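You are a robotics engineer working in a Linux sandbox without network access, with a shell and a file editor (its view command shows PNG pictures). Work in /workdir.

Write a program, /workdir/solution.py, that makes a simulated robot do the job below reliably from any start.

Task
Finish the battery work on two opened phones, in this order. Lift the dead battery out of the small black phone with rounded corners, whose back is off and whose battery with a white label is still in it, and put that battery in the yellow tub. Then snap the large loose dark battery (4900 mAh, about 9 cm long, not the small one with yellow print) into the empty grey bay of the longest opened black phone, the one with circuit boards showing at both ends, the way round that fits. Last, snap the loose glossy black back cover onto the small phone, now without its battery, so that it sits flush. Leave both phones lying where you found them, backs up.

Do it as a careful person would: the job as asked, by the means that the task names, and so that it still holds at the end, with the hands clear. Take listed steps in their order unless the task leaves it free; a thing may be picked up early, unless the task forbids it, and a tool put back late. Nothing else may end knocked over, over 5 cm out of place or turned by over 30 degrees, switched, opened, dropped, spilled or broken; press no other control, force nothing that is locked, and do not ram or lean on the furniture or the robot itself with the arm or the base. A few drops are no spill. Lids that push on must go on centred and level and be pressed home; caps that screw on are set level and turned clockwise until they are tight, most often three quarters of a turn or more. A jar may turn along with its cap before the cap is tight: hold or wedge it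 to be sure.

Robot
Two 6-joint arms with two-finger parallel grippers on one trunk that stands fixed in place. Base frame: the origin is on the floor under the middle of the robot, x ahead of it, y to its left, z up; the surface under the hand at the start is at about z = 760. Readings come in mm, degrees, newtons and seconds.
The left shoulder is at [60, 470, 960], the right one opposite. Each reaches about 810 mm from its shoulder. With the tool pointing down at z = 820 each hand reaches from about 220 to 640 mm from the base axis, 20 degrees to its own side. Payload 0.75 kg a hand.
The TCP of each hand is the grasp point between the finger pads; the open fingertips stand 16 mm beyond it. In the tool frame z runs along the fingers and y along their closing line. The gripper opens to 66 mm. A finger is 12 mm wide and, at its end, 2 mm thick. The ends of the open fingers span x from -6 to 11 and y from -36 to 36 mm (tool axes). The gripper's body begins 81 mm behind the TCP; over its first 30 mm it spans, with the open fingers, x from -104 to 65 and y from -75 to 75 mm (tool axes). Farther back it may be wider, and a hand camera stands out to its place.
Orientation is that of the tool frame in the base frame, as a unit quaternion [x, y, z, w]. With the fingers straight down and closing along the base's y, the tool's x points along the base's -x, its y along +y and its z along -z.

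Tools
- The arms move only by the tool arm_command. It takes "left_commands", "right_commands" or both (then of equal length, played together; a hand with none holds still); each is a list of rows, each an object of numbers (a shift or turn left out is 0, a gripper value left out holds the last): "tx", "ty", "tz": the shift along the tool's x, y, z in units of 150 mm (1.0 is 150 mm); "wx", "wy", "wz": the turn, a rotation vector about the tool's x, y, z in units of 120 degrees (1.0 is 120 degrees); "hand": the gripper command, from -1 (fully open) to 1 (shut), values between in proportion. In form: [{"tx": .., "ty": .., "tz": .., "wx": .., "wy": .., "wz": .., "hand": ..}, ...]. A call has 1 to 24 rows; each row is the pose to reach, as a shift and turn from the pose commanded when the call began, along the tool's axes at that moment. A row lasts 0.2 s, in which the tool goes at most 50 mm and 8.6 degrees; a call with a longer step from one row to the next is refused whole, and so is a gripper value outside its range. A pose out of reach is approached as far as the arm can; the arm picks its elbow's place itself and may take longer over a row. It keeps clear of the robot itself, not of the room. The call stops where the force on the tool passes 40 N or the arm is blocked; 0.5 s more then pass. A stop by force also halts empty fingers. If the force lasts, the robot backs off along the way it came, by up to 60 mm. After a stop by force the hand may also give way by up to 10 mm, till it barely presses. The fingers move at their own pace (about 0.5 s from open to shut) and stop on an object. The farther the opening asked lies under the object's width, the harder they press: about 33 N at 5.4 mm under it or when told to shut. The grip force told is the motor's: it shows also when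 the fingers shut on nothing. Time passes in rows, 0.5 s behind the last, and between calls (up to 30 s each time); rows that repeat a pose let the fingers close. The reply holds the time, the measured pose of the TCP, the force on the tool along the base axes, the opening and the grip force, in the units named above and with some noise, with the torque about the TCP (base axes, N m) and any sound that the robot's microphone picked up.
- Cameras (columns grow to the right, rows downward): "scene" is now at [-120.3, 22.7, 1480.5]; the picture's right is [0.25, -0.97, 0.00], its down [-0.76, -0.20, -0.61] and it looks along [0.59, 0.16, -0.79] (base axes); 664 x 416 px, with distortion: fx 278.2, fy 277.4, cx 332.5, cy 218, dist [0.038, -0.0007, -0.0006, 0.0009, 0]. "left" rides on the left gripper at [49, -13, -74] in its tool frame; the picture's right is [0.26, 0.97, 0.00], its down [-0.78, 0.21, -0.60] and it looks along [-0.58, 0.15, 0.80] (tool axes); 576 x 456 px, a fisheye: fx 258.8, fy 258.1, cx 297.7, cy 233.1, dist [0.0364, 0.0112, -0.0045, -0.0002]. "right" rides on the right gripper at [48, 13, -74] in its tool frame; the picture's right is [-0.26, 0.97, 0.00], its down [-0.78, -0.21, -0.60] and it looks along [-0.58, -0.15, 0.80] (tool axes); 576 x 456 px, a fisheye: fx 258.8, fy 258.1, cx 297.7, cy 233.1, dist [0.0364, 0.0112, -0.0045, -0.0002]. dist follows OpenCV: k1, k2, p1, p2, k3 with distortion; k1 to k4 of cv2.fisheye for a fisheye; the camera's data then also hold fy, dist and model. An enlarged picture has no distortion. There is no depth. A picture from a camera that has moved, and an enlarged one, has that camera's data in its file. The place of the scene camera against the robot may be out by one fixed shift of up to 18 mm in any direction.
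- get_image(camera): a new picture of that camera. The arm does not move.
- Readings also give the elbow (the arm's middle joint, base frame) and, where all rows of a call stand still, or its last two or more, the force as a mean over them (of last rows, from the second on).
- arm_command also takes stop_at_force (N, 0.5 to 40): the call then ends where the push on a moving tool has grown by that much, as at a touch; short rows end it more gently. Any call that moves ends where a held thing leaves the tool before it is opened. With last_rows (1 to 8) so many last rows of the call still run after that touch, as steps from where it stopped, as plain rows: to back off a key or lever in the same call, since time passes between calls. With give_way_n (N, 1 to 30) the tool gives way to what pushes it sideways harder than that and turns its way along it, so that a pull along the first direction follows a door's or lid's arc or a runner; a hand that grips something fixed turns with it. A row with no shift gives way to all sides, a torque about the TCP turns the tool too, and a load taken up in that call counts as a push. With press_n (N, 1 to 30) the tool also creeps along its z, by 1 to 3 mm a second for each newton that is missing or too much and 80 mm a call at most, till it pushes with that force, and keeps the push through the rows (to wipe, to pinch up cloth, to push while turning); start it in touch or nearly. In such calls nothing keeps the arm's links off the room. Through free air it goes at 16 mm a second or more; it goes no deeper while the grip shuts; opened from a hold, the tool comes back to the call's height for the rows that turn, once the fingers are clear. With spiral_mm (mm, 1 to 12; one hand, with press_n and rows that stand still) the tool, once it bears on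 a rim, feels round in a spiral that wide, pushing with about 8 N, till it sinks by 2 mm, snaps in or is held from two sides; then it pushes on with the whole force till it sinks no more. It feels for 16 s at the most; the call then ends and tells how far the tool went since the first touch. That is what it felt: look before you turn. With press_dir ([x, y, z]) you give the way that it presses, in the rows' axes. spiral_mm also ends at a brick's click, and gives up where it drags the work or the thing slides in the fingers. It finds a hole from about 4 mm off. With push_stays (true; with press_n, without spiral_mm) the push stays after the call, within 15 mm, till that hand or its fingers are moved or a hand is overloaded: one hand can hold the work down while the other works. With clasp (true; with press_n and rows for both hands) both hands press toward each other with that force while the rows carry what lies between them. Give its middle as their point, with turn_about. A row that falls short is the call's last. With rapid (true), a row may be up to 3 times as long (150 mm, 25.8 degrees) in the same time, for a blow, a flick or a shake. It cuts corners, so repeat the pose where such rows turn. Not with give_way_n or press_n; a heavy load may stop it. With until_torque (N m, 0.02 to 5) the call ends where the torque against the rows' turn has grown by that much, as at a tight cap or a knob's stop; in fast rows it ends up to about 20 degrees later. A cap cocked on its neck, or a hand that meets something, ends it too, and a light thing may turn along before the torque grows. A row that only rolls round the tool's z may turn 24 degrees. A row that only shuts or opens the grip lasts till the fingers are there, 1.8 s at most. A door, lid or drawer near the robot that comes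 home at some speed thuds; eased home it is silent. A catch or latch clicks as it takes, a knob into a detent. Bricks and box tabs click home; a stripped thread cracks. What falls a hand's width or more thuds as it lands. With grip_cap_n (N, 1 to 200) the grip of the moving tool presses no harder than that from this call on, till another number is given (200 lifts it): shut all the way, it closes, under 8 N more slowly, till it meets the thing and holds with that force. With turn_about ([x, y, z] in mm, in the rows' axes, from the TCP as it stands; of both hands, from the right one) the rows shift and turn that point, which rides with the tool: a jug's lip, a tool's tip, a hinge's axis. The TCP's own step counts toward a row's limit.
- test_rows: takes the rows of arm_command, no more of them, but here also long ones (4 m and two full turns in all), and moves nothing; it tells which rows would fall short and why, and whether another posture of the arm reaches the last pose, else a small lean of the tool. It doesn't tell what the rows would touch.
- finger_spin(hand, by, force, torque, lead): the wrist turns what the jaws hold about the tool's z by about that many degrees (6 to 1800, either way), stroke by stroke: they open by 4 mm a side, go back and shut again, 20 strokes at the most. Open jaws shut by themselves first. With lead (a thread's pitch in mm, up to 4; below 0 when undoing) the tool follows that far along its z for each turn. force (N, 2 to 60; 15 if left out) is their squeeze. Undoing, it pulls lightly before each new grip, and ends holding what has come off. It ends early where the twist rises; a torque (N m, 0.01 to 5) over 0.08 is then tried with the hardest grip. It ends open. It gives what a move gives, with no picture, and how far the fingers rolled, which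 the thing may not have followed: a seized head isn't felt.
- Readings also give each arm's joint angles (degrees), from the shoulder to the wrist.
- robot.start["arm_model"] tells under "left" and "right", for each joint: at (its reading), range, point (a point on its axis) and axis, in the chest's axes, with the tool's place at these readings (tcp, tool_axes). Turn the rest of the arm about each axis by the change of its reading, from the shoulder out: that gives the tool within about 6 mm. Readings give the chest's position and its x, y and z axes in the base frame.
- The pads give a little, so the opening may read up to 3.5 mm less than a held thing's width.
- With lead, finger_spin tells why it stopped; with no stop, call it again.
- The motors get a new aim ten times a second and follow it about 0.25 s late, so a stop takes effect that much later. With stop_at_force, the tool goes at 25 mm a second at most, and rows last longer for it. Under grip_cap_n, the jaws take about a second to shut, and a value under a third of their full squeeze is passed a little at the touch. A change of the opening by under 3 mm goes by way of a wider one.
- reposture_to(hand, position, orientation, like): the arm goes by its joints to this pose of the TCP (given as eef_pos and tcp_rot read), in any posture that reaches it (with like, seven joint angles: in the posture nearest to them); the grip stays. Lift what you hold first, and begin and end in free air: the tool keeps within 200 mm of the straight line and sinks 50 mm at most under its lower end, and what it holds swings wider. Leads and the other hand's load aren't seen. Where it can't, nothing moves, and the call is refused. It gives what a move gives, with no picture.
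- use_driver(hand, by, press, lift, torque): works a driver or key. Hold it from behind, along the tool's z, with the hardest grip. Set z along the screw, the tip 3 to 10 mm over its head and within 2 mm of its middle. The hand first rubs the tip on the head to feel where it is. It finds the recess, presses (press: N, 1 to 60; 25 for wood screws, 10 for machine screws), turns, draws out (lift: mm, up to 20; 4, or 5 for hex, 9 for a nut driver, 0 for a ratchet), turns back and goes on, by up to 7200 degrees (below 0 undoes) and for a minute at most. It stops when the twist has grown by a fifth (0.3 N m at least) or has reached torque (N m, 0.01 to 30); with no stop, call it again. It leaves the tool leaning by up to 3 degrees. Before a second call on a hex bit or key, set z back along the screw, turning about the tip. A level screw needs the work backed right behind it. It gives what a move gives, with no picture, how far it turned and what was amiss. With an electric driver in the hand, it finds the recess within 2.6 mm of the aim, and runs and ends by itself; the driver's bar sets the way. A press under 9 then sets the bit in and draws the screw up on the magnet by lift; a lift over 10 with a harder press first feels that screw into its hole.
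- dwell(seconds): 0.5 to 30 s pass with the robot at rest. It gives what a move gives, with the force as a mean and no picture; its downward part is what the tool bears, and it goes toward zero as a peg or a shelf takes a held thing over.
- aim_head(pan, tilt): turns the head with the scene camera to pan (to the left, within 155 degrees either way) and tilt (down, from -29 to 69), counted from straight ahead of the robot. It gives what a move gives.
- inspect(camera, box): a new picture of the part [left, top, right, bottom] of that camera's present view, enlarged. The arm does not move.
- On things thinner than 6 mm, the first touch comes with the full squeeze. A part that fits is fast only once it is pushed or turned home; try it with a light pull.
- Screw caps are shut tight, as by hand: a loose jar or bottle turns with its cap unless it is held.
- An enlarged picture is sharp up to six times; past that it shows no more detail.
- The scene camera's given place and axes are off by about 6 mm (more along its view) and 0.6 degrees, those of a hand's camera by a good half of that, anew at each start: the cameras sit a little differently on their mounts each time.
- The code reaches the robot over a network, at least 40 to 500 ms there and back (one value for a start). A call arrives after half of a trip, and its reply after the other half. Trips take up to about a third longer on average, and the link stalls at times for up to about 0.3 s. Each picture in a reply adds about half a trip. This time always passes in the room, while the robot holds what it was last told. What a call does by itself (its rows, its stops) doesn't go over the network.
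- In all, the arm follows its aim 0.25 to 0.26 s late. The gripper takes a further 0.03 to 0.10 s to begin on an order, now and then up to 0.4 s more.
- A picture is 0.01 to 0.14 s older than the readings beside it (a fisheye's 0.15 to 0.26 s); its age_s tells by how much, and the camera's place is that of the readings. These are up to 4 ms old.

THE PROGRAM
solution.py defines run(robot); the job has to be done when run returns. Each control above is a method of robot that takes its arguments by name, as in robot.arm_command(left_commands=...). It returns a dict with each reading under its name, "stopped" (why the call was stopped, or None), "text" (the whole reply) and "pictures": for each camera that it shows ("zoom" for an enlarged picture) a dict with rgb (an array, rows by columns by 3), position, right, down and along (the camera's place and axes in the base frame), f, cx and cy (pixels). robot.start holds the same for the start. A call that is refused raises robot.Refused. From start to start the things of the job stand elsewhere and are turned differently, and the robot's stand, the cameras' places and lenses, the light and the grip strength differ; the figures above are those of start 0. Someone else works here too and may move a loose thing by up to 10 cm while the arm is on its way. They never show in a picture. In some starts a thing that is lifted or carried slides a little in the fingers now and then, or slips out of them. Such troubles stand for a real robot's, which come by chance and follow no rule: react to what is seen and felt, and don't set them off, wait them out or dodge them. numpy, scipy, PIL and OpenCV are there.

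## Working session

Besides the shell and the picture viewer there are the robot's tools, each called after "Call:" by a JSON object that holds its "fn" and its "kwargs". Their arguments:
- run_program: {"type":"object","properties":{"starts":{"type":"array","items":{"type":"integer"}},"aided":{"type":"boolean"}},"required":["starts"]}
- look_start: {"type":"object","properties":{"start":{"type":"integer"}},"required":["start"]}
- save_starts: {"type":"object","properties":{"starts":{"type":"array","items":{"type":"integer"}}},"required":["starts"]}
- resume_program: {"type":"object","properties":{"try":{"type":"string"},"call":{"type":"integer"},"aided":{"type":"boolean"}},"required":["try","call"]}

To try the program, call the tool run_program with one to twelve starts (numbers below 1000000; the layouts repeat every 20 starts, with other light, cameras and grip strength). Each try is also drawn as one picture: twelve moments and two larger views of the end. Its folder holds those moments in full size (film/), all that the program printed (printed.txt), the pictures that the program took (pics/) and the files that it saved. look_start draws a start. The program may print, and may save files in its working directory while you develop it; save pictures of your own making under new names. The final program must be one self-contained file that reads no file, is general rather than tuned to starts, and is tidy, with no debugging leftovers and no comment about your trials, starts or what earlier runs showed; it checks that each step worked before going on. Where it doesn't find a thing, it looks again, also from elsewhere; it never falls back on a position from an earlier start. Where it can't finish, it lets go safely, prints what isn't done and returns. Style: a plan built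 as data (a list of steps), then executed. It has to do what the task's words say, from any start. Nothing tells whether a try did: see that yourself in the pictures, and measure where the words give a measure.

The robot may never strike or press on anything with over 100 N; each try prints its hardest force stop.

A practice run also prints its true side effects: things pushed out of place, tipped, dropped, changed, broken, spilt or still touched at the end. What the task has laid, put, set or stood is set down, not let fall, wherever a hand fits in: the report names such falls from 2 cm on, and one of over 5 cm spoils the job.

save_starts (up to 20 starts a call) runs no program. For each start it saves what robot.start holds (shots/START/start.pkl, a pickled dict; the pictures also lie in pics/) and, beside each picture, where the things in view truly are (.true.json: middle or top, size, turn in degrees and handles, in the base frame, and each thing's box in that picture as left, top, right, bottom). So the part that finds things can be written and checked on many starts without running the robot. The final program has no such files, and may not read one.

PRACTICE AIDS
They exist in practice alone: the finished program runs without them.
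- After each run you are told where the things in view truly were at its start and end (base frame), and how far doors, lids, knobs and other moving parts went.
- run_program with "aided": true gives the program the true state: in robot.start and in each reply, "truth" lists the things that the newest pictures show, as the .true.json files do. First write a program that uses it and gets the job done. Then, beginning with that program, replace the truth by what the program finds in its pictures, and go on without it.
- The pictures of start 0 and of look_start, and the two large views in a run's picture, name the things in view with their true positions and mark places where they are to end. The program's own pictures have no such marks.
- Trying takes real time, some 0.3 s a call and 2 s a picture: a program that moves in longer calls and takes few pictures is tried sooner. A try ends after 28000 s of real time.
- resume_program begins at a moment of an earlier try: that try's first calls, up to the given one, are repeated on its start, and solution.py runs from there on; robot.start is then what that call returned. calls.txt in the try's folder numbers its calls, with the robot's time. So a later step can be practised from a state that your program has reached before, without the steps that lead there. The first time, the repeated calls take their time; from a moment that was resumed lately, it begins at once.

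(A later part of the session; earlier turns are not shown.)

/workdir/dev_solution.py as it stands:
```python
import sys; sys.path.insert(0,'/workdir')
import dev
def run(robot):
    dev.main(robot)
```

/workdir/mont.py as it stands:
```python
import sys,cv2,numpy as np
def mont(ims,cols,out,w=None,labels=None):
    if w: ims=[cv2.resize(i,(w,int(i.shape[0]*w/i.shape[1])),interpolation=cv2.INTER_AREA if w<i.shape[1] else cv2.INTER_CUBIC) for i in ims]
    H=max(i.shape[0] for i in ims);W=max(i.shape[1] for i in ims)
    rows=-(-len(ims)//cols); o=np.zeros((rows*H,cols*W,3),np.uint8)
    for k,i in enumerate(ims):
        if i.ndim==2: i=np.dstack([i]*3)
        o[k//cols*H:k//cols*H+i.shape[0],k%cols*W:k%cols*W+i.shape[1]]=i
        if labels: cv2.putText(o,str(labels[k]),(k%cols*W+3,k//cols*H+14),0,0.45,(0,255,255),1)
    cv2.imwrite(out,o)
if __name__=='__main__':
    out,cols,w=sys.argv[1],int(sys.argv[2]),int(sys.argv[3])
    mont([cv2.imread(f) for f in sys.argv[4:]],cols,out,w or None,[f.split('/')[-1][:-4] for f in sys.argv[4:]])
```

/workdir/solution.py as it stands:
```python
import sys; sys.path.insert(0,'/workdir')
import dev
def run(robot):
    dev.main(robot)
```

Call:
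{"fn": "run_program", "kwargs": {"starts": [1002,1004]}}

```text
start 1002: the program ran to its end; ended at 197 s after 133 calls; force stops 0; side effects: none; picture: runs/046_start1002/film.png
truly, at the start (base frame, mm): black smartphone middle [410.0, 150.0, 762.0], turned -90.0 degrees; old phone battery middle [398.0, 150.0, 766.0], turned -90.0 degrees; yellow dead cell tub middle [370.0, 10.0, 790.0], turned -90.0 degrees; opened smartphone middle [378.0, -164.0, 764.0], turned 36.0 degrees; large phone battery middle [260.0, -150.0, 762.0], turned 0.0 degrees; black back cover middle [270.0, 170.0, 763.0], turned 0.0 degrees; steel screw tray middle [525.0, 220.0, 766.0], turned -86.0 degrees; red socket switch middle [550.0, 403.0, 798.0], turned to -12.0 degrees (shut -12.0, open 12.0); white phone frame middle [577.0, -220.0, 764.0], turned -63.0 degrees; white tablet middle [639.0, -25.0, 773.0], turned -95.0 degrees; black tablet middle [652.0, -35.0, 764.0], turned -93.0 degrees
truly, at the end (base frame, mm): black smartphone middle [408.0, 150.0, 762.0], turned -90.0 degrees; old phone battery middle [368.0, 9.0, 764.0], turned -90.0 degrees; yellow dead cell tub middle [370.0, 10.0, 790.0], turned -90.0 degrees; opened smartphone middle [377.0, -165.0, 764.0], turned 36.0 degrees; red socket switch middle [550.0, 403.0, 798.0], turned to -12.0 degrees (shut -12.0, open 12.0); large phone battery middle [382.0, -175.0, 765.0], turned 36.0 degrees; black back cover middle [408.0, 150.0, 767.0], turned -90.0 degrees; steel screw tray middle [525.0, 220.0, 766.0], turned -86.0 degrees; main circuit board middle [590.0, -369.0, 761.0], turned -91.0 degrees; toothbrush middle [630.0, -400.0, 768.0], turned 86.0 degrees; white phone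 frame middle [577.0, -220.0, 764.0], turned -63.0 degrees; small charging plug middle [627.0, -534.0, 763.0], turned 123.0 degrees; charging port board middle [659.0, -417.0, 761.0], turned -112.0 degrees; silver screwdriver middle [646.0, -494.0, 765.0], turned -63.0 degrees
truly, parts that move: red socket switch turns from -12 (shut) to 12 (open) degrees: -12 at the start, -12 to -12 on the way, -12 at the end; side power key slides from 0 (shut) to 0 (open) mm: -0 at the start, -0 to -0 on the way, -0 at the end
Done: get both hands and their cameras ready
Done: lift the dead battery out and put it in the tub
Done: snap the large battery into the long phone
Done: snap the back cover onto the small phone

start 1004: the program ran to its end; ended at 201 s after 137 calls; force stops 0; side effects: none; picture: runs/046_start1004/film.png
truly, at the start (base frame, mm): black smartphone middle [410.0, 150.0, 762.0], turned -90.0 degrees; old phone battery middle [398.0, 150.0, 766.0], turned -90.0 degrees; yellow dead cell tub middle [370.0, 10.0, 790.0], turned -90.0 degrees; opened smartphone middle [392.0, -221.0, 764.0], turned -51.0 degrees; large phone battery middle [260.0, -150.0, 762.0], turned 0.0 degrees; black back cover middle [270.0, 170.0, 763.0], turned 0.0 degrees; steel screw tray middle [525.0, 220.0, 766.0], turned -86.0 degrees; white phone frame middle [577.0, -219.0, 764.0], turned -63.0 degrees; white tablet middle [639.0, -24.0, 773.0], turned -95.0 degrees; red socket switch middle [550.0, 403.0, 798.0], turned to -12.0 degrees (shut -12.0, open 12.0); black tablet middle [652.0, -34.0, 764.0], turned -93.0 degrees
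truly, at the end (base frame, mm): black smartphone middle [411.0, 148.0, 762.0], turned -90.0 degrees; old phone battery middle [367.0, 10.0, 764.0], turned -91.0 degrees; yellow dead cell tub middle [370.0, 10.0, 790.0], turned -90.0 degrees; opened smartphone middle [393.0, -223.0, 764.0], turned -51.0 degrees; large phone battery middle [383.0, -228.0, 765.0], turned -51.0 degrees; red socket switch middle [550.0, 403.0, 798.0], turned to -12.0 degrees (shut -12.0, open 12.0); black back cover middle [411.0, 148.0, 767.0], turned -91.0 degrees; steel screw tray middle [525.0, 220.0, 766.0], turned -86.0 degrees; main circuit board middle [591.0, -368.0, 761.0], turned -91.0 degrees; toothbrush middle [630.0, -400.0, 768.0], turned 86.0 degrees; white phone frame middle [577.0, -219.0, 764.0], turned -63.0 degrees
truly, parts that move: red socket switch turns from -12 (shut) to 12 (open) degrees: -12 at the start, -12 to -12 on the way, -12 at the end; side power key slides from 0 (shut) to 0 (open) mm: -0 at the start, -0 to -0 on the way, -0 at the end; silver screwdriver swivel cap turns from 0 (shut) to 360 (open) degrees: -0 at the start, -0 to -0 on the way, -0 at the end; tweezer leg turns from 0 (shut) to 3 (open) degrees: -0 at the start, -0 to -0 on the way, -0 at the end
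Done: get both hands and their cameras ready
Done: lift the dead battery out and put it in the tub
Done: snap the large battery into the long phone
Done: snap the back cover onto the small phone
```

```bash
cd /workdir; cat runs/046_start*/printed.txt; cp dev_solution.py solution.py; df -h /workdir | tail -1; du -sh runs
```

```text
Done: get both hands and their cameras ready
Done: lift the dead battery out and put it in the tub
Done: snap the large battery into the long phone
Done: snap the back cover onto the small phone
Done: get both hands and their cameras ready
Done: lift the dead battery out and put it in the tub
Done: snap the large battery into the long phone
Done: snap the back cover onto the small phone
/dev/vda        252G  4.7G   77G   6% /
3.2G	runs
```

View /workdir/runs/046_start1004/film.png

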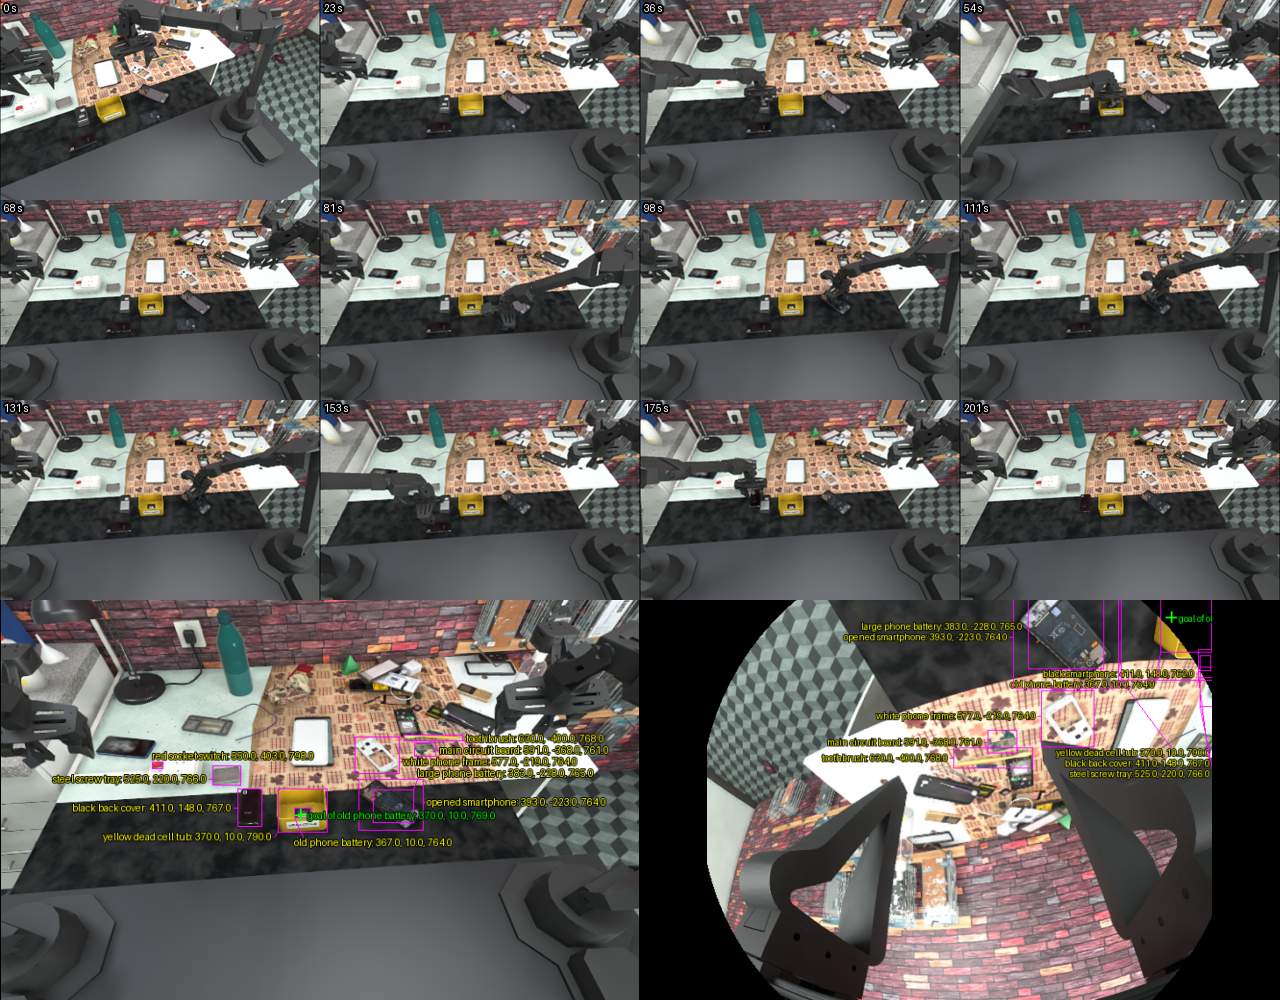

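Call:
{"fn": "run_program", "kwargs": {"starts": [100,101,103,105,106,107,108,109,110,111,112,114], "aided": true}}

```text
start 100: the program ran to its end; ended at 221 s after 137 calls; force stops 0; side effects: none; picture: runs/047_start100/film.png
truly, at the start (base frame, mm): black smartphone middle [460.0, 150.0, 762.0], turned -90.0 degrees; old phone battery middle [448.0, 150.0, 766.0], turned -90.0 degrees; yellow dead cell tub middle [420.0, 10.0, 790.0], turned -90.0 degrees; opened smartphone middle [461.0, -190.0, 764.0], turned -157.0 degrees; black back cover middle [320.0, 170.0, 763.0], turned 0.0 degrees; large phone battery middle [310.0, -150.0, 762.0], turned 0.0 degrees; steel screw tray middle [575.0, 220.0, 766.0], turned -86.0 degrees; red socket switch middle [600.0, 403.0, 798.0], turned to -12.0 degrees (shut -12.0, open 12.0)
truly, at the end (base frame, mm): black smartphone middle [460.0, 151.0, 762.0], turned -90.0 degrees; old phone battery middle [417.0, 4.0, 764.0], turned -90.0 degrees; yellow dead cell tub middle [420.0, 10.0, 790.0], turned -90.0 degrees; opened smartphone middle [461.0, -190.0, 764.0], turned -157.0 degrees; large phone battery middle [458.0, -179.0, 765.0], turned -157.0 degrees; red socket switch middle [600.0, 403.0, 798.0], turned to -12.0 degrees (shut -12.0, open 12.0); black back cover middle [460.0, 151.0, 767.0], turned -91.0 degrees; steel screw tray middle [575.0, 220.0, 766.0], turned -86.0 degrees; main circuit board middle [640.0, -369.0, 761.0], turned -91.0 degrees
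truly, parts that move: red socket switch turns from -12 (shut) to 12 (open) degrees: -12 at the start, -12 to -12 on the way, -12 at the end; tweezer leg turns from 0 (shut) to 3 (open) degrees: -0 at the start, -0 to -0 on the way, -0 at the end

start 101: the program ran to its end; ended at 237 s after 125 calls; force stops 0; side effects: none; picture: runs/047_start101/film.png
truly, at the start (base frame, mm): black smartphone middle [410.0, 100.0, 762.0], turned -90.0 degrees; old phone battery middle [398.0, 100.0, 766.0], turned -90.0 degrees; yellow dead cell tub middle [370.0, -40.0, 790.0], turned -90.0 degrees; opened smartphone middle [387.0, -238.0, 764.0], turned 114.0 degrees; black back cover middle [270.0, 120.0, 763.0], turned 0.0 degrees; large phone battery middle [260.0, -200.0, 762.0], turned 0.0 degrees; steel screw tray middle [525.0, 170.0, 766.0], turned -86.0 degrees; red socket switch middle [550.0, 353.0, 798.0], turned to -12.0 degrees (shut -12.0, open 12.0)
truly, at the end (base frame, mm): black smartphone middle [412.0, 98.0, 762.0], turned -90.0 degrees; old phone battery middle [368.0, -49.0, 764.0], turned -89.0 degrees; yellow dead cell tub middle [370.0, -40.0, 790.0], turned -90.0 degrees; opened smartphone middle [387.0, -238.0, 764.0], turned 114.0 degrees; large phone battery middle [398.0, -235.0, 765.0], turned 114.0 degrees; red socket switch middle [550.0, 353.0, 798.0], turned to -12.0 degrees (shut -12.0, open 12.0); main circuit board middle [590.0, -419.0, 761.0], turned -91.0 degrees; white phone frame middle [577.0, -270.0, 764.0], turned -63.0 degrees; steel screw tray middle [525.0, 170.0, 766.0], turned -86.0 degrees; black back cover middle [412.0, 98.0, 767.0], turned -90.0 degrees; toothbrush middle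 [630.0, -450.0, 768.0], turned 86.0 degrees
truly, parts that move: red socket switch turns from -12 (shut) to 12 (open) degrees: -12 at the start, -12 to -12 on the way, -12 at the end; side power key slides from 0 (shut) to 0 (open) mm: -0 at the start, -0 to -0 on the way, -0 at the end; tweezer leg turns from 0 (shut) to 3 (open) degrees: -0 at the start, -0 to -0 on the way, -0 at the end

start 103: the program ran to its end; ended at 655 s after 282 calls; force stops 0; side effects: none; picture: runs/047_start103/film.png
truly, at the start (base frame, mm): black smartphone middle [460.0, 150.0, 762.0], turned -90.0 degrees; old phone battery middle [448.0, 150.0, 766.0], turned -90.0 degrees; yellow dead cell tub middle [420.0, 10.0, 790.0], turned -90.0 degrees; opened smartphone middle [408.0, -192.0, 764.0], turned 168.0 degrees; black back cover middle [320.0, 170.0, 763.0], turned 0.0 degrees; large phone battery middle [310.0, -150.0, 762.0], turned 0.0 degrees; steel screw tray middle [575.0, 220.0, 766.0], turned -86.0 degrees; red socket switch middle [600.0, 403.0, 798.0], turned to -12.0 degrees (shut -12.0, open 12.0); white phone frame middle [627.0, -219.0, 764.0], turned -63.0 degrees
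truly, at the end (base frame, mm): black smartphone middle [460.0, 150.0, 762.0], turned -91.0 degrees; old phone battery middle [430.0, 106.0, 765.0], turned 117.0 degrees; yellow dead cell tub middle [420.0, 10.0, 790.0], turned -90.0 degrees; opened smartphone middle [408.0, -192.0, 764.0], turned 168.0 degrees; red socket switch middle [600.0, 403.0, 798.0], turned to -12.0 degrees (shut -12.0, open 12.0); black back cover middle [320.0, 170.0, 763.0], turned 0.0 degrees; large phone battery middle [310.0, -150.0, 762.0], turned 0.0 degrees; steel screw tray middle [575.0, 220.0, 766.0], turned -86.0 degrees; main circuit board middle [641.0, -368.0, 761.0], turned -91.0 degrees; toothbrush middle [680.0, -400.0, 768.0], turned 86.0 degrees; white phone frame middle [627.0, -219.0, 764.0], turned -63.0 degrees
truly, parts that move: red socket switch turns from -12 (shut) to 12 (open) degrees: -12 at the start, -12 to -12 on the way, -12 at the end; silver screwdriver swivel cap turns from 0 (shut) to 360 (open) degrees: -0 at the start, -0 to -0 on the way, -0 at the end

start 105: the program ran to its end; ended at 533 s after 280 calls; force stops 1, the hardest at 40 N; side effects: none; picture: runs/047_start105/film.png
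truly, at the start (base frame, mm): black smartphone middle [410.0, 50.0, 762.0], turned -90.0 degrees; old phone battery middle [398.0, 50.0, 766.0], turned -90.0 degrees; yellow dead cell tub middle [370.0, -90.0, 790.0], turned -90.0 degrees; opened smartphone middle [398.0, -337.0, 764.0], turned 95.0 degrees; black back cover middle [270.0, 70.0, 763.0], turned 0.0 degrees; steel screw tray middle [525.0, 120.0, 766.0], turned -86.0 degrees; large phone battery middle [260.0, -250.0, 762.0], turned 0.0 degrees; red socket switch middle [550.0, 303.0, 798.0], turned to -12.0 degrees (shut -12.0, open 12.0); white tablet middle [639.0, -125.0, 773.0], turned -95.0 degrees; white phone frame middle [577.0, -320.0, 764.0], turned -63.0 degrees; black tablet middle [652.0, -135.0, 764.0], turned -93.0 degrees
truly, at the end (base frame, mm): black smartphone middle [411.0, 49.0, 762.0], turned -90.0 degrees; old phone battery middle [390.0, 137.0, 762.0], turned 74.0 degrees; yellow dead cell tub middle [370.0, -90.0, 790.0], turned -90.0 degrees; opened smartphone middle [398.0, -337.0, 764.0], turned 95.0 degrees; large phone battery middle [260.0, -250.0, 762.0], turned 0.0 degrees; red socket switch middle [550.0, 303.0, 798.0], turned to -12.0 degrees (shut -12.0, open 12.0); white phone frame middle [577.0, -320.0, 764.0], turned -63.0 degrees; main circuit board middle [590.0, -469.0, 761.0], turned -91.0 degrees; toothbrush middle [630.0, -500.0, 768.0], turned 86.0 degrees; black back cover middle [270.0, 70.0, 763.0], turned 0.0 degrees; repaired blue phone middle [665.0, 430.0, 764.0], turned -12.0 degrees; steel screw tray middle [525.0, 120.0, 766.0], turned -86.0 degrees
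truly, parts that move: red socket switch turns from -12 (shut) to 12 (open) degrees: -12 at the start, -12 to -12 on the way, -12 at the end

start 106: the program ran to its end; ended at 217 s after 137 calls; force stops 0; side effects: none; picture: runs/047_start106/film.png
truly, at the start (base frame, mm): black smartphone middle [460.0, 150.0, 762.0], turned -90.0 degrees; old phone battery middle [448.0, 150.0, 766.0], turned -90.0 degrees; yellow dead cell tub middle [420.0, 10.0, 790.0], turned -90.0 degrees; opened smartphone middle [439.0, -262.0, 764.0], turned -124.0 degrees; black back cover middle [320.0, 170.0, 763.0], turned 0.0 degrees; large phone battery middle [310.0, -150.0, 762.0], turned 0.0 degrees; steel screw tray middle [575.0, 220.0, 766.0], turned -86.0 degrees; red socket switch middle [600.0, 403.0, 798.0], turned to -12.0 degrees (shut -12.0, open 12.0); white phone frame middle [627.0, -219.0, 764.0], turned -63.0 degrees; white tablet middle [689.0, -24.0, 773.0], turned -95.0 degrees; black tablet middle [702.0, -34.0, 764.0], turned -93.0 degrees
truly, at the end (base frame, mm): black smartphone middle [460.0, 149.0, 762.0], turned -90.0 degrees; old phone battery middle [414.0, 7.0, 764.0], turned -90.0 degrees; yellow dead cell tub middle [420.0, 10.0, 790.0], turned -90.0 degrees; opened smartphone middle [439.0, -262.0, 764.0], turned -124.0 degrees; large phone battery middle [431.0, -254.0, 765.0], turned -124.0 degrees; red socket switch middle [600.0, 403.0, 798.0], turned to -12.0 degrees (shut -12.0, open 12.0); black back cover middle [460.0, 149.0, 767.0], turned -90.0 degrees; steel screw tray middle [575.0, 220.0, 766.0], turned -86.0 degrees; main circuit board middle [641.0, -368.0, 761.0], turned -91.0 degrees
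truly, parts that move: red socket switch turns from -12 (shut) to 12 (open) degrees: -12 at the start, -12 to -12 on the way, -12 at the end; tweezer leg turns from 0 (shut) to 3 (open) degrees: -0 at the start, -0 to -0 on the way, -0 at the end

start 107: the program ran to its end; ended at 193 s after 121 calls; force stops 0; side effects: none; picture: runs/047_start107/film.png
truly, at the start (base frame, mm): black smartphone middle [410.0, 100.0, 762.0], turned -90.0 degrees; old phone battery middle [398.0, 100.0, 766.0], turned -90.0 degrees; yellow dead cell tub middle [370.0, -40.0, 790.0], turned -90.0 degrees; opened smartphone middle [348.0, -303.0, 764.0], turned 13.0 degrees; black back cover middle [270.0, 120.0, 763.0], turned 0.0 degrees; large phone battery middle [260.0, -200.0, 762.0], turned 0.0 degrees; steel screw tray middle [525.0, 170.0, 766.0], turned -86.0 degrees; white phone frame middle [577.0, -270.0, 764.0], turned -63.0 degrees; white tablet middle [639.0, -75.0, 773.0], turned -95.0 degrees
truly, at the end (base frame, mm): black smartphone middle [410.0, 101.0, 762.0], turned -90.0 degrees; old phone battery middle [364.0, -48.0, 764.0], turned -90.0 degrees; yellow dead cell tub middle [370.0, -38.0, 790.0], turned -90.0 degrees; opened smartphone middle [349.0, -303.0, 764.0], turned 14.0 degrees; large phone battery middle [350.0, -314.0, 765.0], turned 14.0 degrees; red socket switch middle [550.0, 353.0, 798.0], turned to -12.0 degrees (shut -12.0, open 12.0); main circuit board middle [590.0, -419.0, 761.0], turned -91.0 degrees; white phone frame middle [577.0, -270.0, 764.0], turned -63.0 degrees; toothbrush middle [630.0, -450.0, 768.0], turned 86.0 degrees; black back cover middle [410.0, 101.0, 767.0], turned -90.0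 degrees; steel screw tray middle [525.0, 170.0, 766.0], turned -86.0 degrees
truly, parts that move: red socket switch turns from -12 (shut) to 12 (open) degrees: -12 at the start, -12 to -12 on the way, -12 at the end; tweezer leg turns from 0 (shut) to 3 (open) degrees: -0 at the start, -0 to -0 on the way, -0 at the end

start 108: the program ran to its end; ended at 205 s after 126 calls; force stops 0; side effects: none; picture: runs/047_start108/film.png
truly, at the start (base frame, mm): black smartphone middle [410.0, 100.0, 762.0], turned -90.0 degrees; old phone battery middle [398.0, 100.0, 766.0], turned -90.0 degrees; yellow dead cell tub middle [370.0, -40.0, 790.0], turned -90.0 degrees; opened smartphone middle [343.0, -314.0, 764.0], turned -67.0 degrees; black back cover middle [270.0, 120.0, 763.0], turned 0.0 degrees; large phone battery middle [260.0, -200.0, 762.0], turned 0.0 degrees; steel screw tray middle [525.0, 170.0, 766.0], turned -86.0 degrees; white phone frame middle [577.0, -270.0, 764.0], turned -63.0 degrees; white tablet middle [639.0, -75.0, 773.0], turned -95.0 degrees; black tablet middle [652.0, -85.0, 764.0], turned -93.0 degrees; red socket switch middle [550.0, 353.0, 798.0], turned to -12.0 degrees (shut -12.0, open 12.0); main circuit board middle [590.0, -419.0, 761.0], turned -91.0 degrees; toothbrush middle [630.0, -450.0, 768.0], turned 86.0 degrees
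truly, at the end (base frame, mm): black smartphone middle [409.0, 100.0, 762.0], turned -91.0 degrees; old phone battery middle [366.0, -47.0, 764.0], turned -90.0 degrees; yellow dead cell tub middle [370.0, -40.0, 790.0], turned -90.0 degrees; opened smartphone middle [343.0, -312.0, 764.0], turned -67.0 degrees; large phone battery middle [332.0, -315.0, 765.0], turned -67.0 degrees; red socket switch middle [550.0, 353.0, 798.0], turned to -12.0 degrees (shut -12.0, open 12.0); main circuit board middle [590.0, -419.0, 761.0], turned -91.0 degrees; white phone frame middle [577.0, -270.0, 764.0], turned -63.0 degrees; toothbrush middle [630.0, -450.0, 768.0], turned 86.0 degrees; steel screw tray middle [525.0, 170.0, 766.0], turned -86.0 degrees; black back cover middle [409.0, 100.0, 767.0], turned -91.0 degrees; charging port board middle [659.0, -467.0, 761.0], turned -112.0 degrees
truly, parts that move: red socket switch turns from -12 (shut) to 12 (open) degrees: -12 at the start, -12 to -12 on the way, -12 at the end; tweezer leg turns from 0 (shut) to 3 (open) degrees: -0 at the start, -0 to -0 on the way, -0 at the end

start 109: the program ran to its end; ended at 260 s after 139 calls; force stops 0; side effects: none; picture: runs/047_start109/film.png
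truly, at the start (base frame, mm): black smartphone middle [460.0, 100.0, 762.0], turned -90.0 degrees; old phone battery middle [448.0, 100.0, 766.0], turned -90.0 degrees; yellow dead cell tub middle [420.0, -40.0, 790.0], turned -90.0 degrees; opened smartphone middle [430.0, -311.0, 764.0], turned -163.0 degrees; black back cover middle [320.0, 120.0, 763.0], turned 0.0 degrees; steel screw tray middle [575.0, 170.0, 766.0], turned -86.0 degrees; large phone battery middle [310.0, -200.0, 762.0], turned 0.0 degrees; red socket switch middle [600.0, 353.0, 798.0], turned to -12.0 degrees (shut -12.0, open 12.0)
truly, at the end (base frame, mm): black smartphone middle [465.0, 98.0, 762.0], turned -92.0 degrees; old phone battery middle [421.0, -56.0, 764.0], turned -89.0 degrees; yellow dead cell tub middle [420.0, -40.0, 790.0], turned -90.0 degrees; opened smartphone middle [430.0, -311.0, 764.0], turned -163.0 degrees; large phone battery middle [429.0, -300.0, 765.0], turned -163.0 degrees; red socket switch middle [600.0, 353.0, 798.0], turned to -12.0 degrees (shut -12.0, open 12.0); black back cover middle [465.0, 98.0, 767.0], turned -92.0 degrees; main circuit board middle [640.0, -419.0, 761.0], turned -91.0 degrees; white phone frame middle [627.0, -270.0, 764.0], turned -63.0 degrees
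truly, parts that move: red socket switch turns from -12 (shut) to 12 (open) degrees: -12 at the start, -12 to -12 on the way, -12 at the end; tweezer leg turns from 0 (shut) to 3 (open) degrees: -0 at the start, -0 to -0 on the way, -0 at the end

start 110: the program ran to its end; ended at 252 s after 159 calls; force stops 0; side effects: none; picture: runs/047_start110/film.png
truly, at the start (base frame, mm): black smartphone middle [460.0, 150.0, 762.0], turned -90.0 degrees; old phone battery middle [448.0, 150.0, 766.0], turned -90.0 degrees; yellow dead cell tub middle [420.0, 10.0, 790.0], turned -90.0 degrees; opened smartphone middle [446.0, -228.0, 764.0], turned -16.0 degrees; black back cover middle [320.0, 170.0, 763.0], turned 0.0 degrees; large phone battery middle [310.0, -150.0, 762.0], turned 0.0 degrees; steel screw tray middle [575.0, 220.0, 766.0], turned -86.0 degrees; red socket switch middle [600.0, 403.0, 798.0], turned to -12.0 degrees (shut -12.0, open 12.0)
truly, at the end (base frame, mm): black smartphone middle [459.0, 150.0, 762.0], turned -90.0 degrees; old phone battery middle [418.0, 3.0, 764.0], turned -88.0 degrees; yellow dead cell tub middle [420.0, 10.0, 790.0], turned -90.0 degrees; opened smartphone middle [445.0, -228.0, 764.0], turned -16.0 degrees; large phone battery middle [440.0, -238.0, 765.0], turned -16.0 degrees; red socket switch middle [600.0, 403.0, 798.0], turned to -12.0 degrees (shut -12.0, open 12.0); black back cover middle [459.0, 150.0, 767.0], turned -90.0 degrees; steel screw tray middle [575.0, 220.0, 766.0], turned -86.0 degrees; main circuit board middle [641.0, -368.0, 761.0], turned -91.0 degrees
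truly, parts that move: red socket switch turns from -12 (shut) to 12 (open) degrees: -12 at the start, -12 to -12 on the way, -12 at the end; tweezer leg turns from 0 (shut) to 3 (open) degrees: -0 at the start, -0 to -0 on the way, -0 at the end

start 111: the program ran to its end; ended at 254 s after 140 calls; force stops 0; side effects: none; picture: runs/047_start111/film.png
truly, at the start (base frame, mm): black smartphone middle [410.0, 100.0, 762.0], turned -90.0 degrees; old phone battery middle [398.0, 100.0, 766.0], turned -90.0 degrees; yellow dead cell tub middle [370.0, -40.0, 790.0], turned -90.0 degrees; opened smartphone middle [405.0, -259.0, 764.0], turned -38.0 degrees; black back cover middle [270.0, 120.0, 763.0], turned 0.0 degrees; large phone battery middle [260.0, -200.0, 762.0], turned 0.0 degrees; steel screw tray middle [525.0, 170.0, 766.0], turned -86.0 degrees; white phone frame middle [577.0, -269.0, 764.0], turned -63.0 degrees; white tablet middle [639.0, -74.0, 773.0], turned -95.0 degrees; black tablet middle [652.0, -84.0, 764.0], turned -93.0 degrees; red socket switch middle [550.0, 353.0, 798.0], turned to -12.0 degrees (shut -12.0, open 12.0); main circuit board middle [591.0, -418.0, 761.0], turned -91.0 degrees; toothbrush middle [630.0, -450.0, 768.0], turned 86.0 degrees
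truly, at the end (base frame, mm): black smartphone middle [410.0, 98.0, 762.0], turned -90.0 degrees; old phone battery middle [363.0, -49.0, 764.0], turned -90.0 degrees; yellow dead cell tub middle [370.0, -40.0, 790.0], turned -90.0 degrees; opened smartphone middle [407.0, -255.0, 764.0], turned -39.0 degrees; large phone battery middle [399.0, -263.0, 765.0], turned -39.0 degrees; red socket switch middle [550.0, 353.0, 798.0], turned to -12.0 degrees (shut -12.0, open 12.0); main circuit board middle [591.0, -418.0, 761.0], turned -91.0 degrees; white phone frame middle [577.0, -269.0, 764.0], turned -63.0 degrees; toothbrush middle [630.0, -450.0, 768.0], turned 86.0 degrees; steel screw tray middle [525.0, 170.0, 766.0], turned -86.0 degrees; black back cover middle [410.0, 98.0, 767.0], turned -91.0 degrees
truly, parts that move: red socket switch turns from -12 (shut) to 12 (open) degrees: -12 at the start, -12 to -12 on the way, -12 at the end; side power key slides from 0 (shut) to 0 (open) mm: -0 at the start, -0 to -0 on the way, -0 at the end; tweezer leg turns from 0 (shut) to 3 (open) degrees: -0 at the start, -0 to -0 on the way, -0 at the end

start 112: the program ran to its end; ended at 229 s after 137 calls; force stops 0; side effects: none; picture: runs/047_start112/film.png
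truly, at the start (base frame, mm): black smartphone middle [460.0, 150.0, 762.0], turned -90.0 degrees; old phone battery middle [448.0, 150.0, 766.0], turned -90.0 degrees; yellow dead cell tub middle [420.0, 10.0, 790.0], turned -90.0 degrees; opened smartphone middle [418.0, -202.0, 764.0], turned -176.0 degrees; black back cover middle [320.0, 170.0, 763.0], turned 0.0 degrees; large phone battery middle [310.0, -150.0, 762.0], turned 0.0 degrees; steel screw tray middle [575.0, 220.0, 766.0], turned -86.0 degrees; red socket switch middle [600.0, 403.0, 798.0], turned to -12.0 degrees (shut -12.0, open 12.0)
truly, at the end (base frame, mm): black smartphone middle [460.0, 152.0, 762.0], turned -91.0 degrees; old phone battery middle [416.0, 9.0, 764.0], turned -91.0 degrees; yellow dead cell tub middle [420.0, 11.0, 790.0], turned -90.0 degrees; opened smartphone middle [418.0, -202.0, 764.0], turned -176.0 degrees; large phone battery middle [419.0, -191.0, 765.0], turned -176.0 degrees; red socket switch middle [600.0, 403.0, 798.0], turned to -12.0 degrees (shut -12.0, open 12.0); black back cover middle [460.0, 152.0, 767.0], turned -90.0 degrees; steel screw tray middle [575.0, 220.0, 766.0], turned -86.0 degrees; main circuit board middle [641.0, -368.0, 761.0], turned -91.0 degrees
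truly, parts that move: red socket switch turns from -12 (shut) to 12 (open) degrees: -12 at the start, -12 to -12 on the way, -12 at the end; tweezer leg turns from 0 (shut) to 3 (open) degrees: -0 at the start, -0 to -0 on the way, -0 at the end

start 114: the program ran to its end; ended at 222 s after 132 calls; force stops 0; side effects: none; picture: runs/047_start114/film.png
truly, at the start (base frame, mm): black smartphone middle [460.0, 100.0, 762.0], turned -90.0 degrees; old phone battery middle [448.0, 100.0, 766.0], turned -90.0 degrees; yellow dead cell tub middle [420.0, -40.0, 790.0], turned -90.0 degrees; opened smartphone middle [445.0, -202.0, 764.0], turned 107.0 degrees; black back cover middle [320.0, 120.0, 763.0], turned 0.0 degrees; large phone battery middle [310.0, -200.0, 762.0], turned 0.0 degrees; steel screw tray middle [575.0, 170.0, 766.0], turned -86.0 degrees
truly, at the end (base frame, mm): black smartphone middle [459.0, 106.0, 762.0], turned -91.0 degrees; old phone battery middle [418.0, -58.0, 764.0], turned -89.0 degrees; yellow dead cell tub middle [420.0, -40.0, 790.0], turned -90.0 degrees; opened smartphone middle [445.0, -202.0, 764.0], turned 107.0 degrees; large phone battery middle [456.0, -201.0, 765.0], turned 107.0 degrees; red socket switch middle [600.0, 353.0, 798.0], turned to -12.0 degrees (shut -12.0, open 12.0); main circuit board middle [640.0, -419.0, 761.0], turned -91.0 degrees; black back cover middle [459.0, 106.0, 767.0], turned -91.0 degrees; white phone frame middle [627.0, -270.0, 764.0], turned -63.0 degrees; steel screw tray middle [575.0, 170.0, 766.0], turned -86.0 degrees
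truly, parts that move: red socket switch turns from -12 (shut) to 12 (open) degrees: -12 at the start, -12 to -12 on the way, -12 at the end; tweezer leg turns from 0 (shut) to 3 (open) degrees: -0 at the start, -0 to -0 on the way, -0 at the end
```

```bash
cd /workdir; python3 rep.py 047 | sed 's/Trouble: stopped in row [0-9]* (\(.*\) hand): the held thing left the tool[^|]*/SLIP /g'
```

```text
047_start100 DONE | 24'pop' | DONE | 84'snap' | DONE | 131'snap' | DONE | END calls 137 cpu 21.016521391
047_start101 DONE | 25'pop' | DONE | 79'snap' | DONE | 119'snap' | DONE | END calls 125 cpu 23.541675212
047_start103 DONE | 26'pop' | STOP30 | SLIP | NF S dead 0.56/1.0 | grasp left [-12.6 0. 0. 0. 0. 180. ] | NF H dead 0.56/0.97 | Trouble: the dead battery does not show where it was | NF S dead 0.57/1.0 | NF H dead 0.63/0.99 | NF H dead 0.47/0.93 | NF H dead 0.51/0.9 | NF H dead 0.55/0.93 | NF H dead 0.5/0.88 | NF H dead 0.4/1.0 | NF H dead 0.6/0.89 | NF H dead 0.5/1.0 | NF H dead 0.57/1.0 | NF H dead 0.5/1.0 | NF H dead 0.6/1.0 | NF H dead 0.66/0.52 | Trouble: the dead battery is not to be seen | NF S dead 0.54/1.0 | NF H dead 0.66/0.99 | NF H dead 0.5/1.0 | NF H dead 0.53/0.88 | NF H dead 0.61/1.0 | NF H dead 0.52/0.38 | NF H dead 0.39/1.0 | NF H dead 0.66/0.52 | NF H dead 0.5/1.0 | NF H dead 0.72/0.65 | NF H dead 0.5/0.9 | NF H dead 0.6/0.77 | NF H dead 0.63/0.52 | Trouble: the dead battery is not to be seen | MOVED S yellow [3.3, 5.5, 0.0, 0.0] 0.92 | NF S dead 0.58/1.0 | MOVED S long [3.1, 5.3, 0.0, -0.1] 0.87 | MOVED S small [3.9, 5.7, 0.0, -0.0] 0.87 | MOVED S large [2.9, 5.3, 0.0, -0.1] 0.99 | MOVED S back [3.4, 5.7, 0.0, -0.1] 0.95 | NF H dead 0.65/0.96 | NF H dead 0.46/0.93 | NF H dead 0.53/0.88 | NF H dead 0.57/0.75 | NF H dead 0.53/0.46 | NF H dead 0.39/1.0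 | NF H dead 0.69/0.69 | NF H dead 0.51/1.0 | NF H dead 0.61/1.0 | NF H dead 0.51/1.0 | NF H dead 0.59/0.88 | NF H dead 0.69/0.51 | Trouble: the dead battery is not to be seen | NF S dead 0.56/1.0 | NF H dead 0.66/0.97 | NF H dead 0.48/0.91 | NF H dead 0.64/0.59 | NF H dead 0.56/0.94 | NF H dead 0.51/0.68 | NF H dead 0.44/1.0 | NF H dead 0.72/0.55 | NF H dead 0.51/1.0 | NF H dead 0.6/0.93 | NF H dead 0.57/1.0 | NF H dead 0.61/0.82 | NF H dead 0.7/0.53 | Trouble: the dead battery is not to be seen | NF S dead 0.57/1.0 | NF H dead 0.64/0.99 | NF H dead 0.46/0.91 | NF H dead 0.54/1.0 | NF H dead 0.59/0.94 | NF H dead 0.51/0.7 | NF H dead 0.41/1.0 | NF H dead 0.74/0.59 | NF H dead 0.5/0.8 | NF H dead 0.56/1.0 | NF H dead 0.5/1.0 | NF H dead 0.61/0.88 | NF H dead 0.75/0.51 | Trouble: the dead battery is not to be seen | NF S dead 0.55/1.0 | NF H dead 0.65/0.99 | NF H dead 0.46/0.94 | NF H dead 0.54/0.88 | NF H dead 0.56/0.91 | NF H dead 0.47/0.87 | NF H dead 0.39/1.0 | NF H dead 0.71/0.61 | NF H dead 0.49/1.0 | NF H dead 0.72/0.66 | NF H dead 0.51/1.0 | NF H dead 0.6/0.81 | NF H dead 0.62/0.51 | Trouble: the dead battery is not to be seen | Not done: lift the dead battery out and put it in the tub; snap the large battery into the long phone; snap th | END calls 282 cpu 128.29379656
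047_start105 DONE | 26'pop' | STOP33 | SLIP | NF S dead 0.59/1.0 | grasp left [ 0. 0. 0. 0. 0. 180.] | NF H dead 0.48/0.92 | Trouble: the dead battery does not show where it was | NF S dead 0.62/1.0 | NF H dead 0.6/0.9 | NF H dead 0.6/0.95 | NF H dead 0.62/0.52 | NF H dead 0.51/1.0 | NF H dead 0.45/1.0 | NF H dead 0.34/1.0 | NF H dead 0.57/1.0 | NF H dead 0.55/0.89 | NF H dead 0.58/1.0 | NF H dead 0.51/1.0 | NF H dead 0.67/1.0 | NF H dead 0.56/0.64 | Trouble: the dead battery is not to be seen | NF S dead 0.58/1.0 | NF H dead 0.64/0.88 | NF H dead 0.63/1.0 | NF H dead 0.54/1.0 | NF H dead 0.46/1.0 | NF H dead 0.44/0.88 | NF H dead 0.36/1.0 | NF H dead 0.61/1.0 | NF H dead 0.51/0.91 | NF H dead 0.57/1.0 | NF H dead 0.49/1.0 | NF H dead 0.67/1.0 | NF H dead 0.63/1.0 | Trouble: the dead battery is not to be seen | NF S dead 0.56/1.0 | NF H dead 0.6/0.93 | NF H dead 0.58/1.0 | NF H dead 0.54/1.0 | NF H dead 0.52/1.0 | NF H dead 0.5/1.0 | NF H dead 0.34/1.0 | NF H dead 0.63/1.0 | NF H dead 0.49/0.93 | NF H dead 0.57/1.0 | NF H dead 0.5/1.0 | NF H dead 0.65/1.0 | NF H dead 0.57/0.99 | Trouble: the dead battery is not to be seen | NF S dead 0.58/1.0 | NF S back 0.48/1.0 | NF H dead 0.6/0.87 | NF H dead 0.57/1.0 | NF H dead 0.55/0.52 | NF H dead 0.5/1.0 | NF H dead 0.43/0.85 | NF H dead 0.36/1.0 | NF H dead 0.59/0.87 | NF H dead 0.52/0.91 | NF H dead 0.58/1.0 | NF H dead 0.51/1.0 | NF H dead 0.66/1.0 | NF H dead 0.57/1.0 | Trouble: the dead battery is not to be seen | NF S dead 0.59/1.0 | NF H dead 0.59/0.86 | NF H dead 0.61/1.0 | NF H dead 0.57/0.52 | NF H dead 0.5/1.0 | NF H dead 0.44/0.88 | NF H dead 0.36/1.0 | NF H dead 0.6/1.0 | NF H dead 0.5/0.9 | NF H dead 0.61/1.0 | NF H dead 0.52/0.93 | NF H dead 0.67/1.0 | NF H dead 0.6/0.6 | Trouble: the dead battery is not to be seen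 | Not done: lift the dead battery out and put it in the tub; snap the large battery into the long phone; snap th | END calls 280 cpu 118.181869899
047_start106 DONE | 25'pop' | DONE | 90'snap' | DONE | 131'snap' | DONE | END calls 137 cpu 20.733620216
047_start107 DONE | 23'pop' | DONE | 77'snap' | DONE | 115'snap' | DONE | END calls 121 cpu 23.66631118
047_start108 DONE | 26'pop' | low H yellow 0.66 | DONE | 80'snap' | DONE | 120'snap' | DONE | END calls 126 cpu 22.178100659
047_start109 DONE | 28'pop' | DONE | 85'snap' | DONE | 133'snap' | DONE | END calls 139 cpu 22.470693282
047_start110 DONE | 28'pop' | STOP36 | SLIP | MOVED S large [-13.7, 5.0, -0.0, 2.5] 0.99 | 113'snap' | DONE | 153'snap' | DONE | END calls 159 cpu 27.373865037
047_start111 DONE | 26'pop' | DONE | 86'snap' | DONE | 134'snap' | DONE | END calls 140 cpu 21.381594596
047_start112 DONE | 23'pop' | DONE | 80'snap' | DONE | 131'snap' | DONE | END calls 137 cpu 21.714788479
047_start114 DONE | 33'pop' | DONE | MOVED S small [-1.7, 6.0, 0.0, -1.1] 0.98 | 88'snap' | DONE | 126'snap' | DONE | END calls 132 cpu 23.497388583
```

```bash
cd /workdir; for r in 047_start103 047_start105 047_start110 045_start18 043_start11; do echo == $r; grep -B7 -A3 -m1 'STOP' runs/$r/out.txt | tr -s ' ' | grep -v 'yellow tub {\| look \|locate' | cut -c1-230; done; python3 - <<'EOF'
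import cv2,glob,numpy as np
from mont import mont
ims=[]
for s in (103,105):
    f=sorted(glob.glob(f'runs/047_start{s}/ov/*_pan.jpg'))[1];im=cv2.imread(f);print(f,im.shape)
    ims.append(im[230:630,400:900])
    f=[x for x in sorted(glob.glob(f'runs/047_start{s}/ov/*_dead.jpg')) if int(x.split('/')[-1][:3])>40][0];ims.append(cv2.imread(f))
mont(ims,2,'v/a.png',560)
EOF
grep -n -i 'force' runs/047_start105/calls.txt | head -3 | cut -c1-300
```

```text
== 047_start103
 SOUND 26 heard: pop 'pop'
 26 t52.0 move left [436.2 151. 772. -0.3 9.8 -0.1] miss [ 0.9 -0.6 -0.1 0.1 0. -0.3] F [10.8, -9.2, -2.0] w 41.0 {'free': False}
 27 bear 7 [437.06 150.55 771.75 -0.1 9.88 -0.38] F [5.0, -4.4, -1.1]
 28 t55.3 move left [436.1 151. 789.1 -0.3 -0.2 -0. ] miss [-1.2 1.7 -3.6 0.2 0.3 -0.1] F [-5.3, 4.0, -3.1] w 41.0 
 TRUE dead battery {'centre': [448.0, 151.0, 787.0], 'yaw': -90.0, 'tilt': 1, 'foot_top_z': [785.0, 789.0]}
 29 t58.5 move left [434.9 152.7 842.5 -0.1 0.2 -0.2] miss [-1.6 1.2 -1.6 0.3 0.3 0. ] F [-6.5, 6.2, -4.9] w 41.0 
 STOP 30 stopped in row 7 (left hand): the held thing left the tool; the commanded pose is now the measured one {'left_contact_force': [19.1, -21.6, -2.5], 'left_gripper_width': 0.0, 'left_finger_force': 24.5, 'right_contact_force
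 TRUE dead battery {'centre': [430.0, 106.0, 765.0], 'yaw': 117.0, 'tilt': 175, 'foot_top_z': [760.0, 770.0]}
Trouble: stopped in row 7 (left hand): the held thing left the tool; the commanded pose is now the measured one
== 047_start105
 TRUE dead battery {'centre': [398.0, 48.0, 787.0], 'yaw': -90.0, 'tilt': 3, 'foot_top_z': [783.0, 790.0]}
 29 t50.7 move left [401.3 43. 849.8 -0.4 -0.2 -0.2] miss [-0.2 0.2 0.3 0.2 0.2 -0. ] F [4.6, -4.3, -2.4] w 40.7 
 30 t53.8 move left [ 371. -113.3 849.8 -17.4 -9.9 1.7] miss [-0.3 -1.2 -1.7 0.2 -0. -0. ] F [-12.1, 19.9, -4.4] w 40.7 
 hold dead battery [ -1.62 0.06 -0.84 -0.04 -2.43 -89.86] score 0.91
 STOP 33 stopped in row 4 (left hand): the force on the tool passed its limit at 40 N (the readings are from after the stop); the commanded pose is now the measured one {'left_contact_force': [-13.9, 27.1, -2.5], 'left_gripper_wid
 TRUE dead battery {'centre': [367.0, -106.0, 845.0], 'yaw': -92.0, 'tilt': 21, 'foot_top_z': [832.0, 858.0]}
Trouble: stopped in row 4 (left hand): the force on the tool passed its limit at 40 N (the readings are from after the stop); the commanded pose is now the measured one
== 047_start110
 31 t55.1 move left [453.2 152.3 842.6 0. 0. -0.4] miss [-0.8 0.5 0.7 0.1 0.1 0. ] F [-2.6, 2.3, -2.6] w 40.8 
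 32 t58.3 move left [420.6 5.5 842.6 -4.7 -3.7 -0.1] miss [ 0.4 0.2 -3.1 0.3 -0.1 0.1] F [11.9, -15.3, 1.7] w 40.8 
 hold dead battery [ -0.6 0.09 -0.88 -0.01 -2.07 -90.1 ] score 0.92
 35 t61.6 move left [420.8 5.2 837.6 -6.2 -2.9 -0.2] miss [ 0.6 1.9 -1.7 0.4 0.2 -0.1] F [-9.8, 12.8, -5.4] w 40.8 
 STOP 36 stopped in row 7 (left hand): the held thing left the tool; the commanded pose is now the measured one {'left_contact_force': [-12.6, 15.8, -0.8], 'left_gripper_width': 0.0, 'left_finger_force': 25.1, 'right_contact_force
 TRUE dead battery {'centre': [418.0, 3.0, 764.0], 'yaw': -88.0, 'tilt': 0, 'foot_top_z': [762.0, 766.0]}
Trouble: stopped in row 7 (left hand): the held thing left the tool; the commanded pose is now the measured one
== 045_start18
 28 t49.1 move left [392.1 136.5 838.9 -0.2 0. -0.9] miss [-0.8 1.1 -0.5 0.1 0.2 0. ] F [-0.1, -0.6, -2.1] w 40.9 
 29 t52.1 move left [363.8 -2.1 838.9 -0. -0. -0.5] miss [ 0.6 0.8 -2.9 0.4 0. 0.1] F [-10.9, 15.9, -3.3] w 40.9 
 hold dead battery [ -0.29 0.08 -0.7 -0. 1.08 -89.99] score 0.97
 32 t55.1 move left [366.8 -2.5 832.7 -0. -1.1 -0.5] miss [ 0.4 0.3 0.4 -0. -0.1 0.1] F [-1.4, 1.8, -2.5] w 40.9 
 STOP 33 stopped in row 7 (left hand): the held thing left the tool; the commanded pose is now the measured one {'left_contact_force': [7.9, -11.3, -1.9], 'left_gripper_width': 0.0, 'left_finger_force': 20.2, 'right_contact_force'
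 TRUE dead battery {'centre': [374.0, 8.0, 764.0], 'yaw': -90.0, 'tilt': 0, 'foot_top_z': [762.0, 766.0]}
Trouble: stopped in row 7 (left hand): the held thing left the tool; the commanded pose is now the measured one
== 043_start11
 30 t59.0 move left [391.6 110. 844.2 0.1 -0. 0.2] miss [-0. 0.1 -1.9 0.2 0.1 0. ] F [5.2, -6.0, -1.2] w 40.8 
 31 t62.1 move left [362.2 -39.5 844.2 -7.7 -4.7 0.7] miss [ 0.2 -0.4 -0.4 0.3 0.2 0.3] F [-1.0, -0.1, 0.0] w 40.8 
 hold dead battery [ 0.06 0.11 -1.01 -0.03 -1.82 -90.03] score 0.88
 33 t65.1 move left [362.6 -39.8 838.6 -8.5 -3.4 0.5] miss [ 0.3 1. -5.1 0.3 -0.1 -0.1] F [13.4, -21.1, 0.1] w 40.8 
 STOP 34 stopped in row 5 (left hand): the held thing left the tool; the commanded pose is now the measured one {'left_contact_force': [-5.0, 8.5, -5.0], 'left_gripper_width': 0.0, 'left_finger_force': 21.3, 'right_contact_force':
 TRUE dead battery {'centre': [369.0, -52.0, 764.0], 'yaw': -87.0, 'tilt': 0, 'foot_top_z': [762.0, 766.0]}
Trouble: stopped in row 5 (left hand): the held thing left the tool; the commanded pose is now the measured one
runs/047_start103/ov/040_pan.jpg (763, 1777, 3)
runs/047_start105/ov/048_pan.jpg (762, 1771, 3)
```

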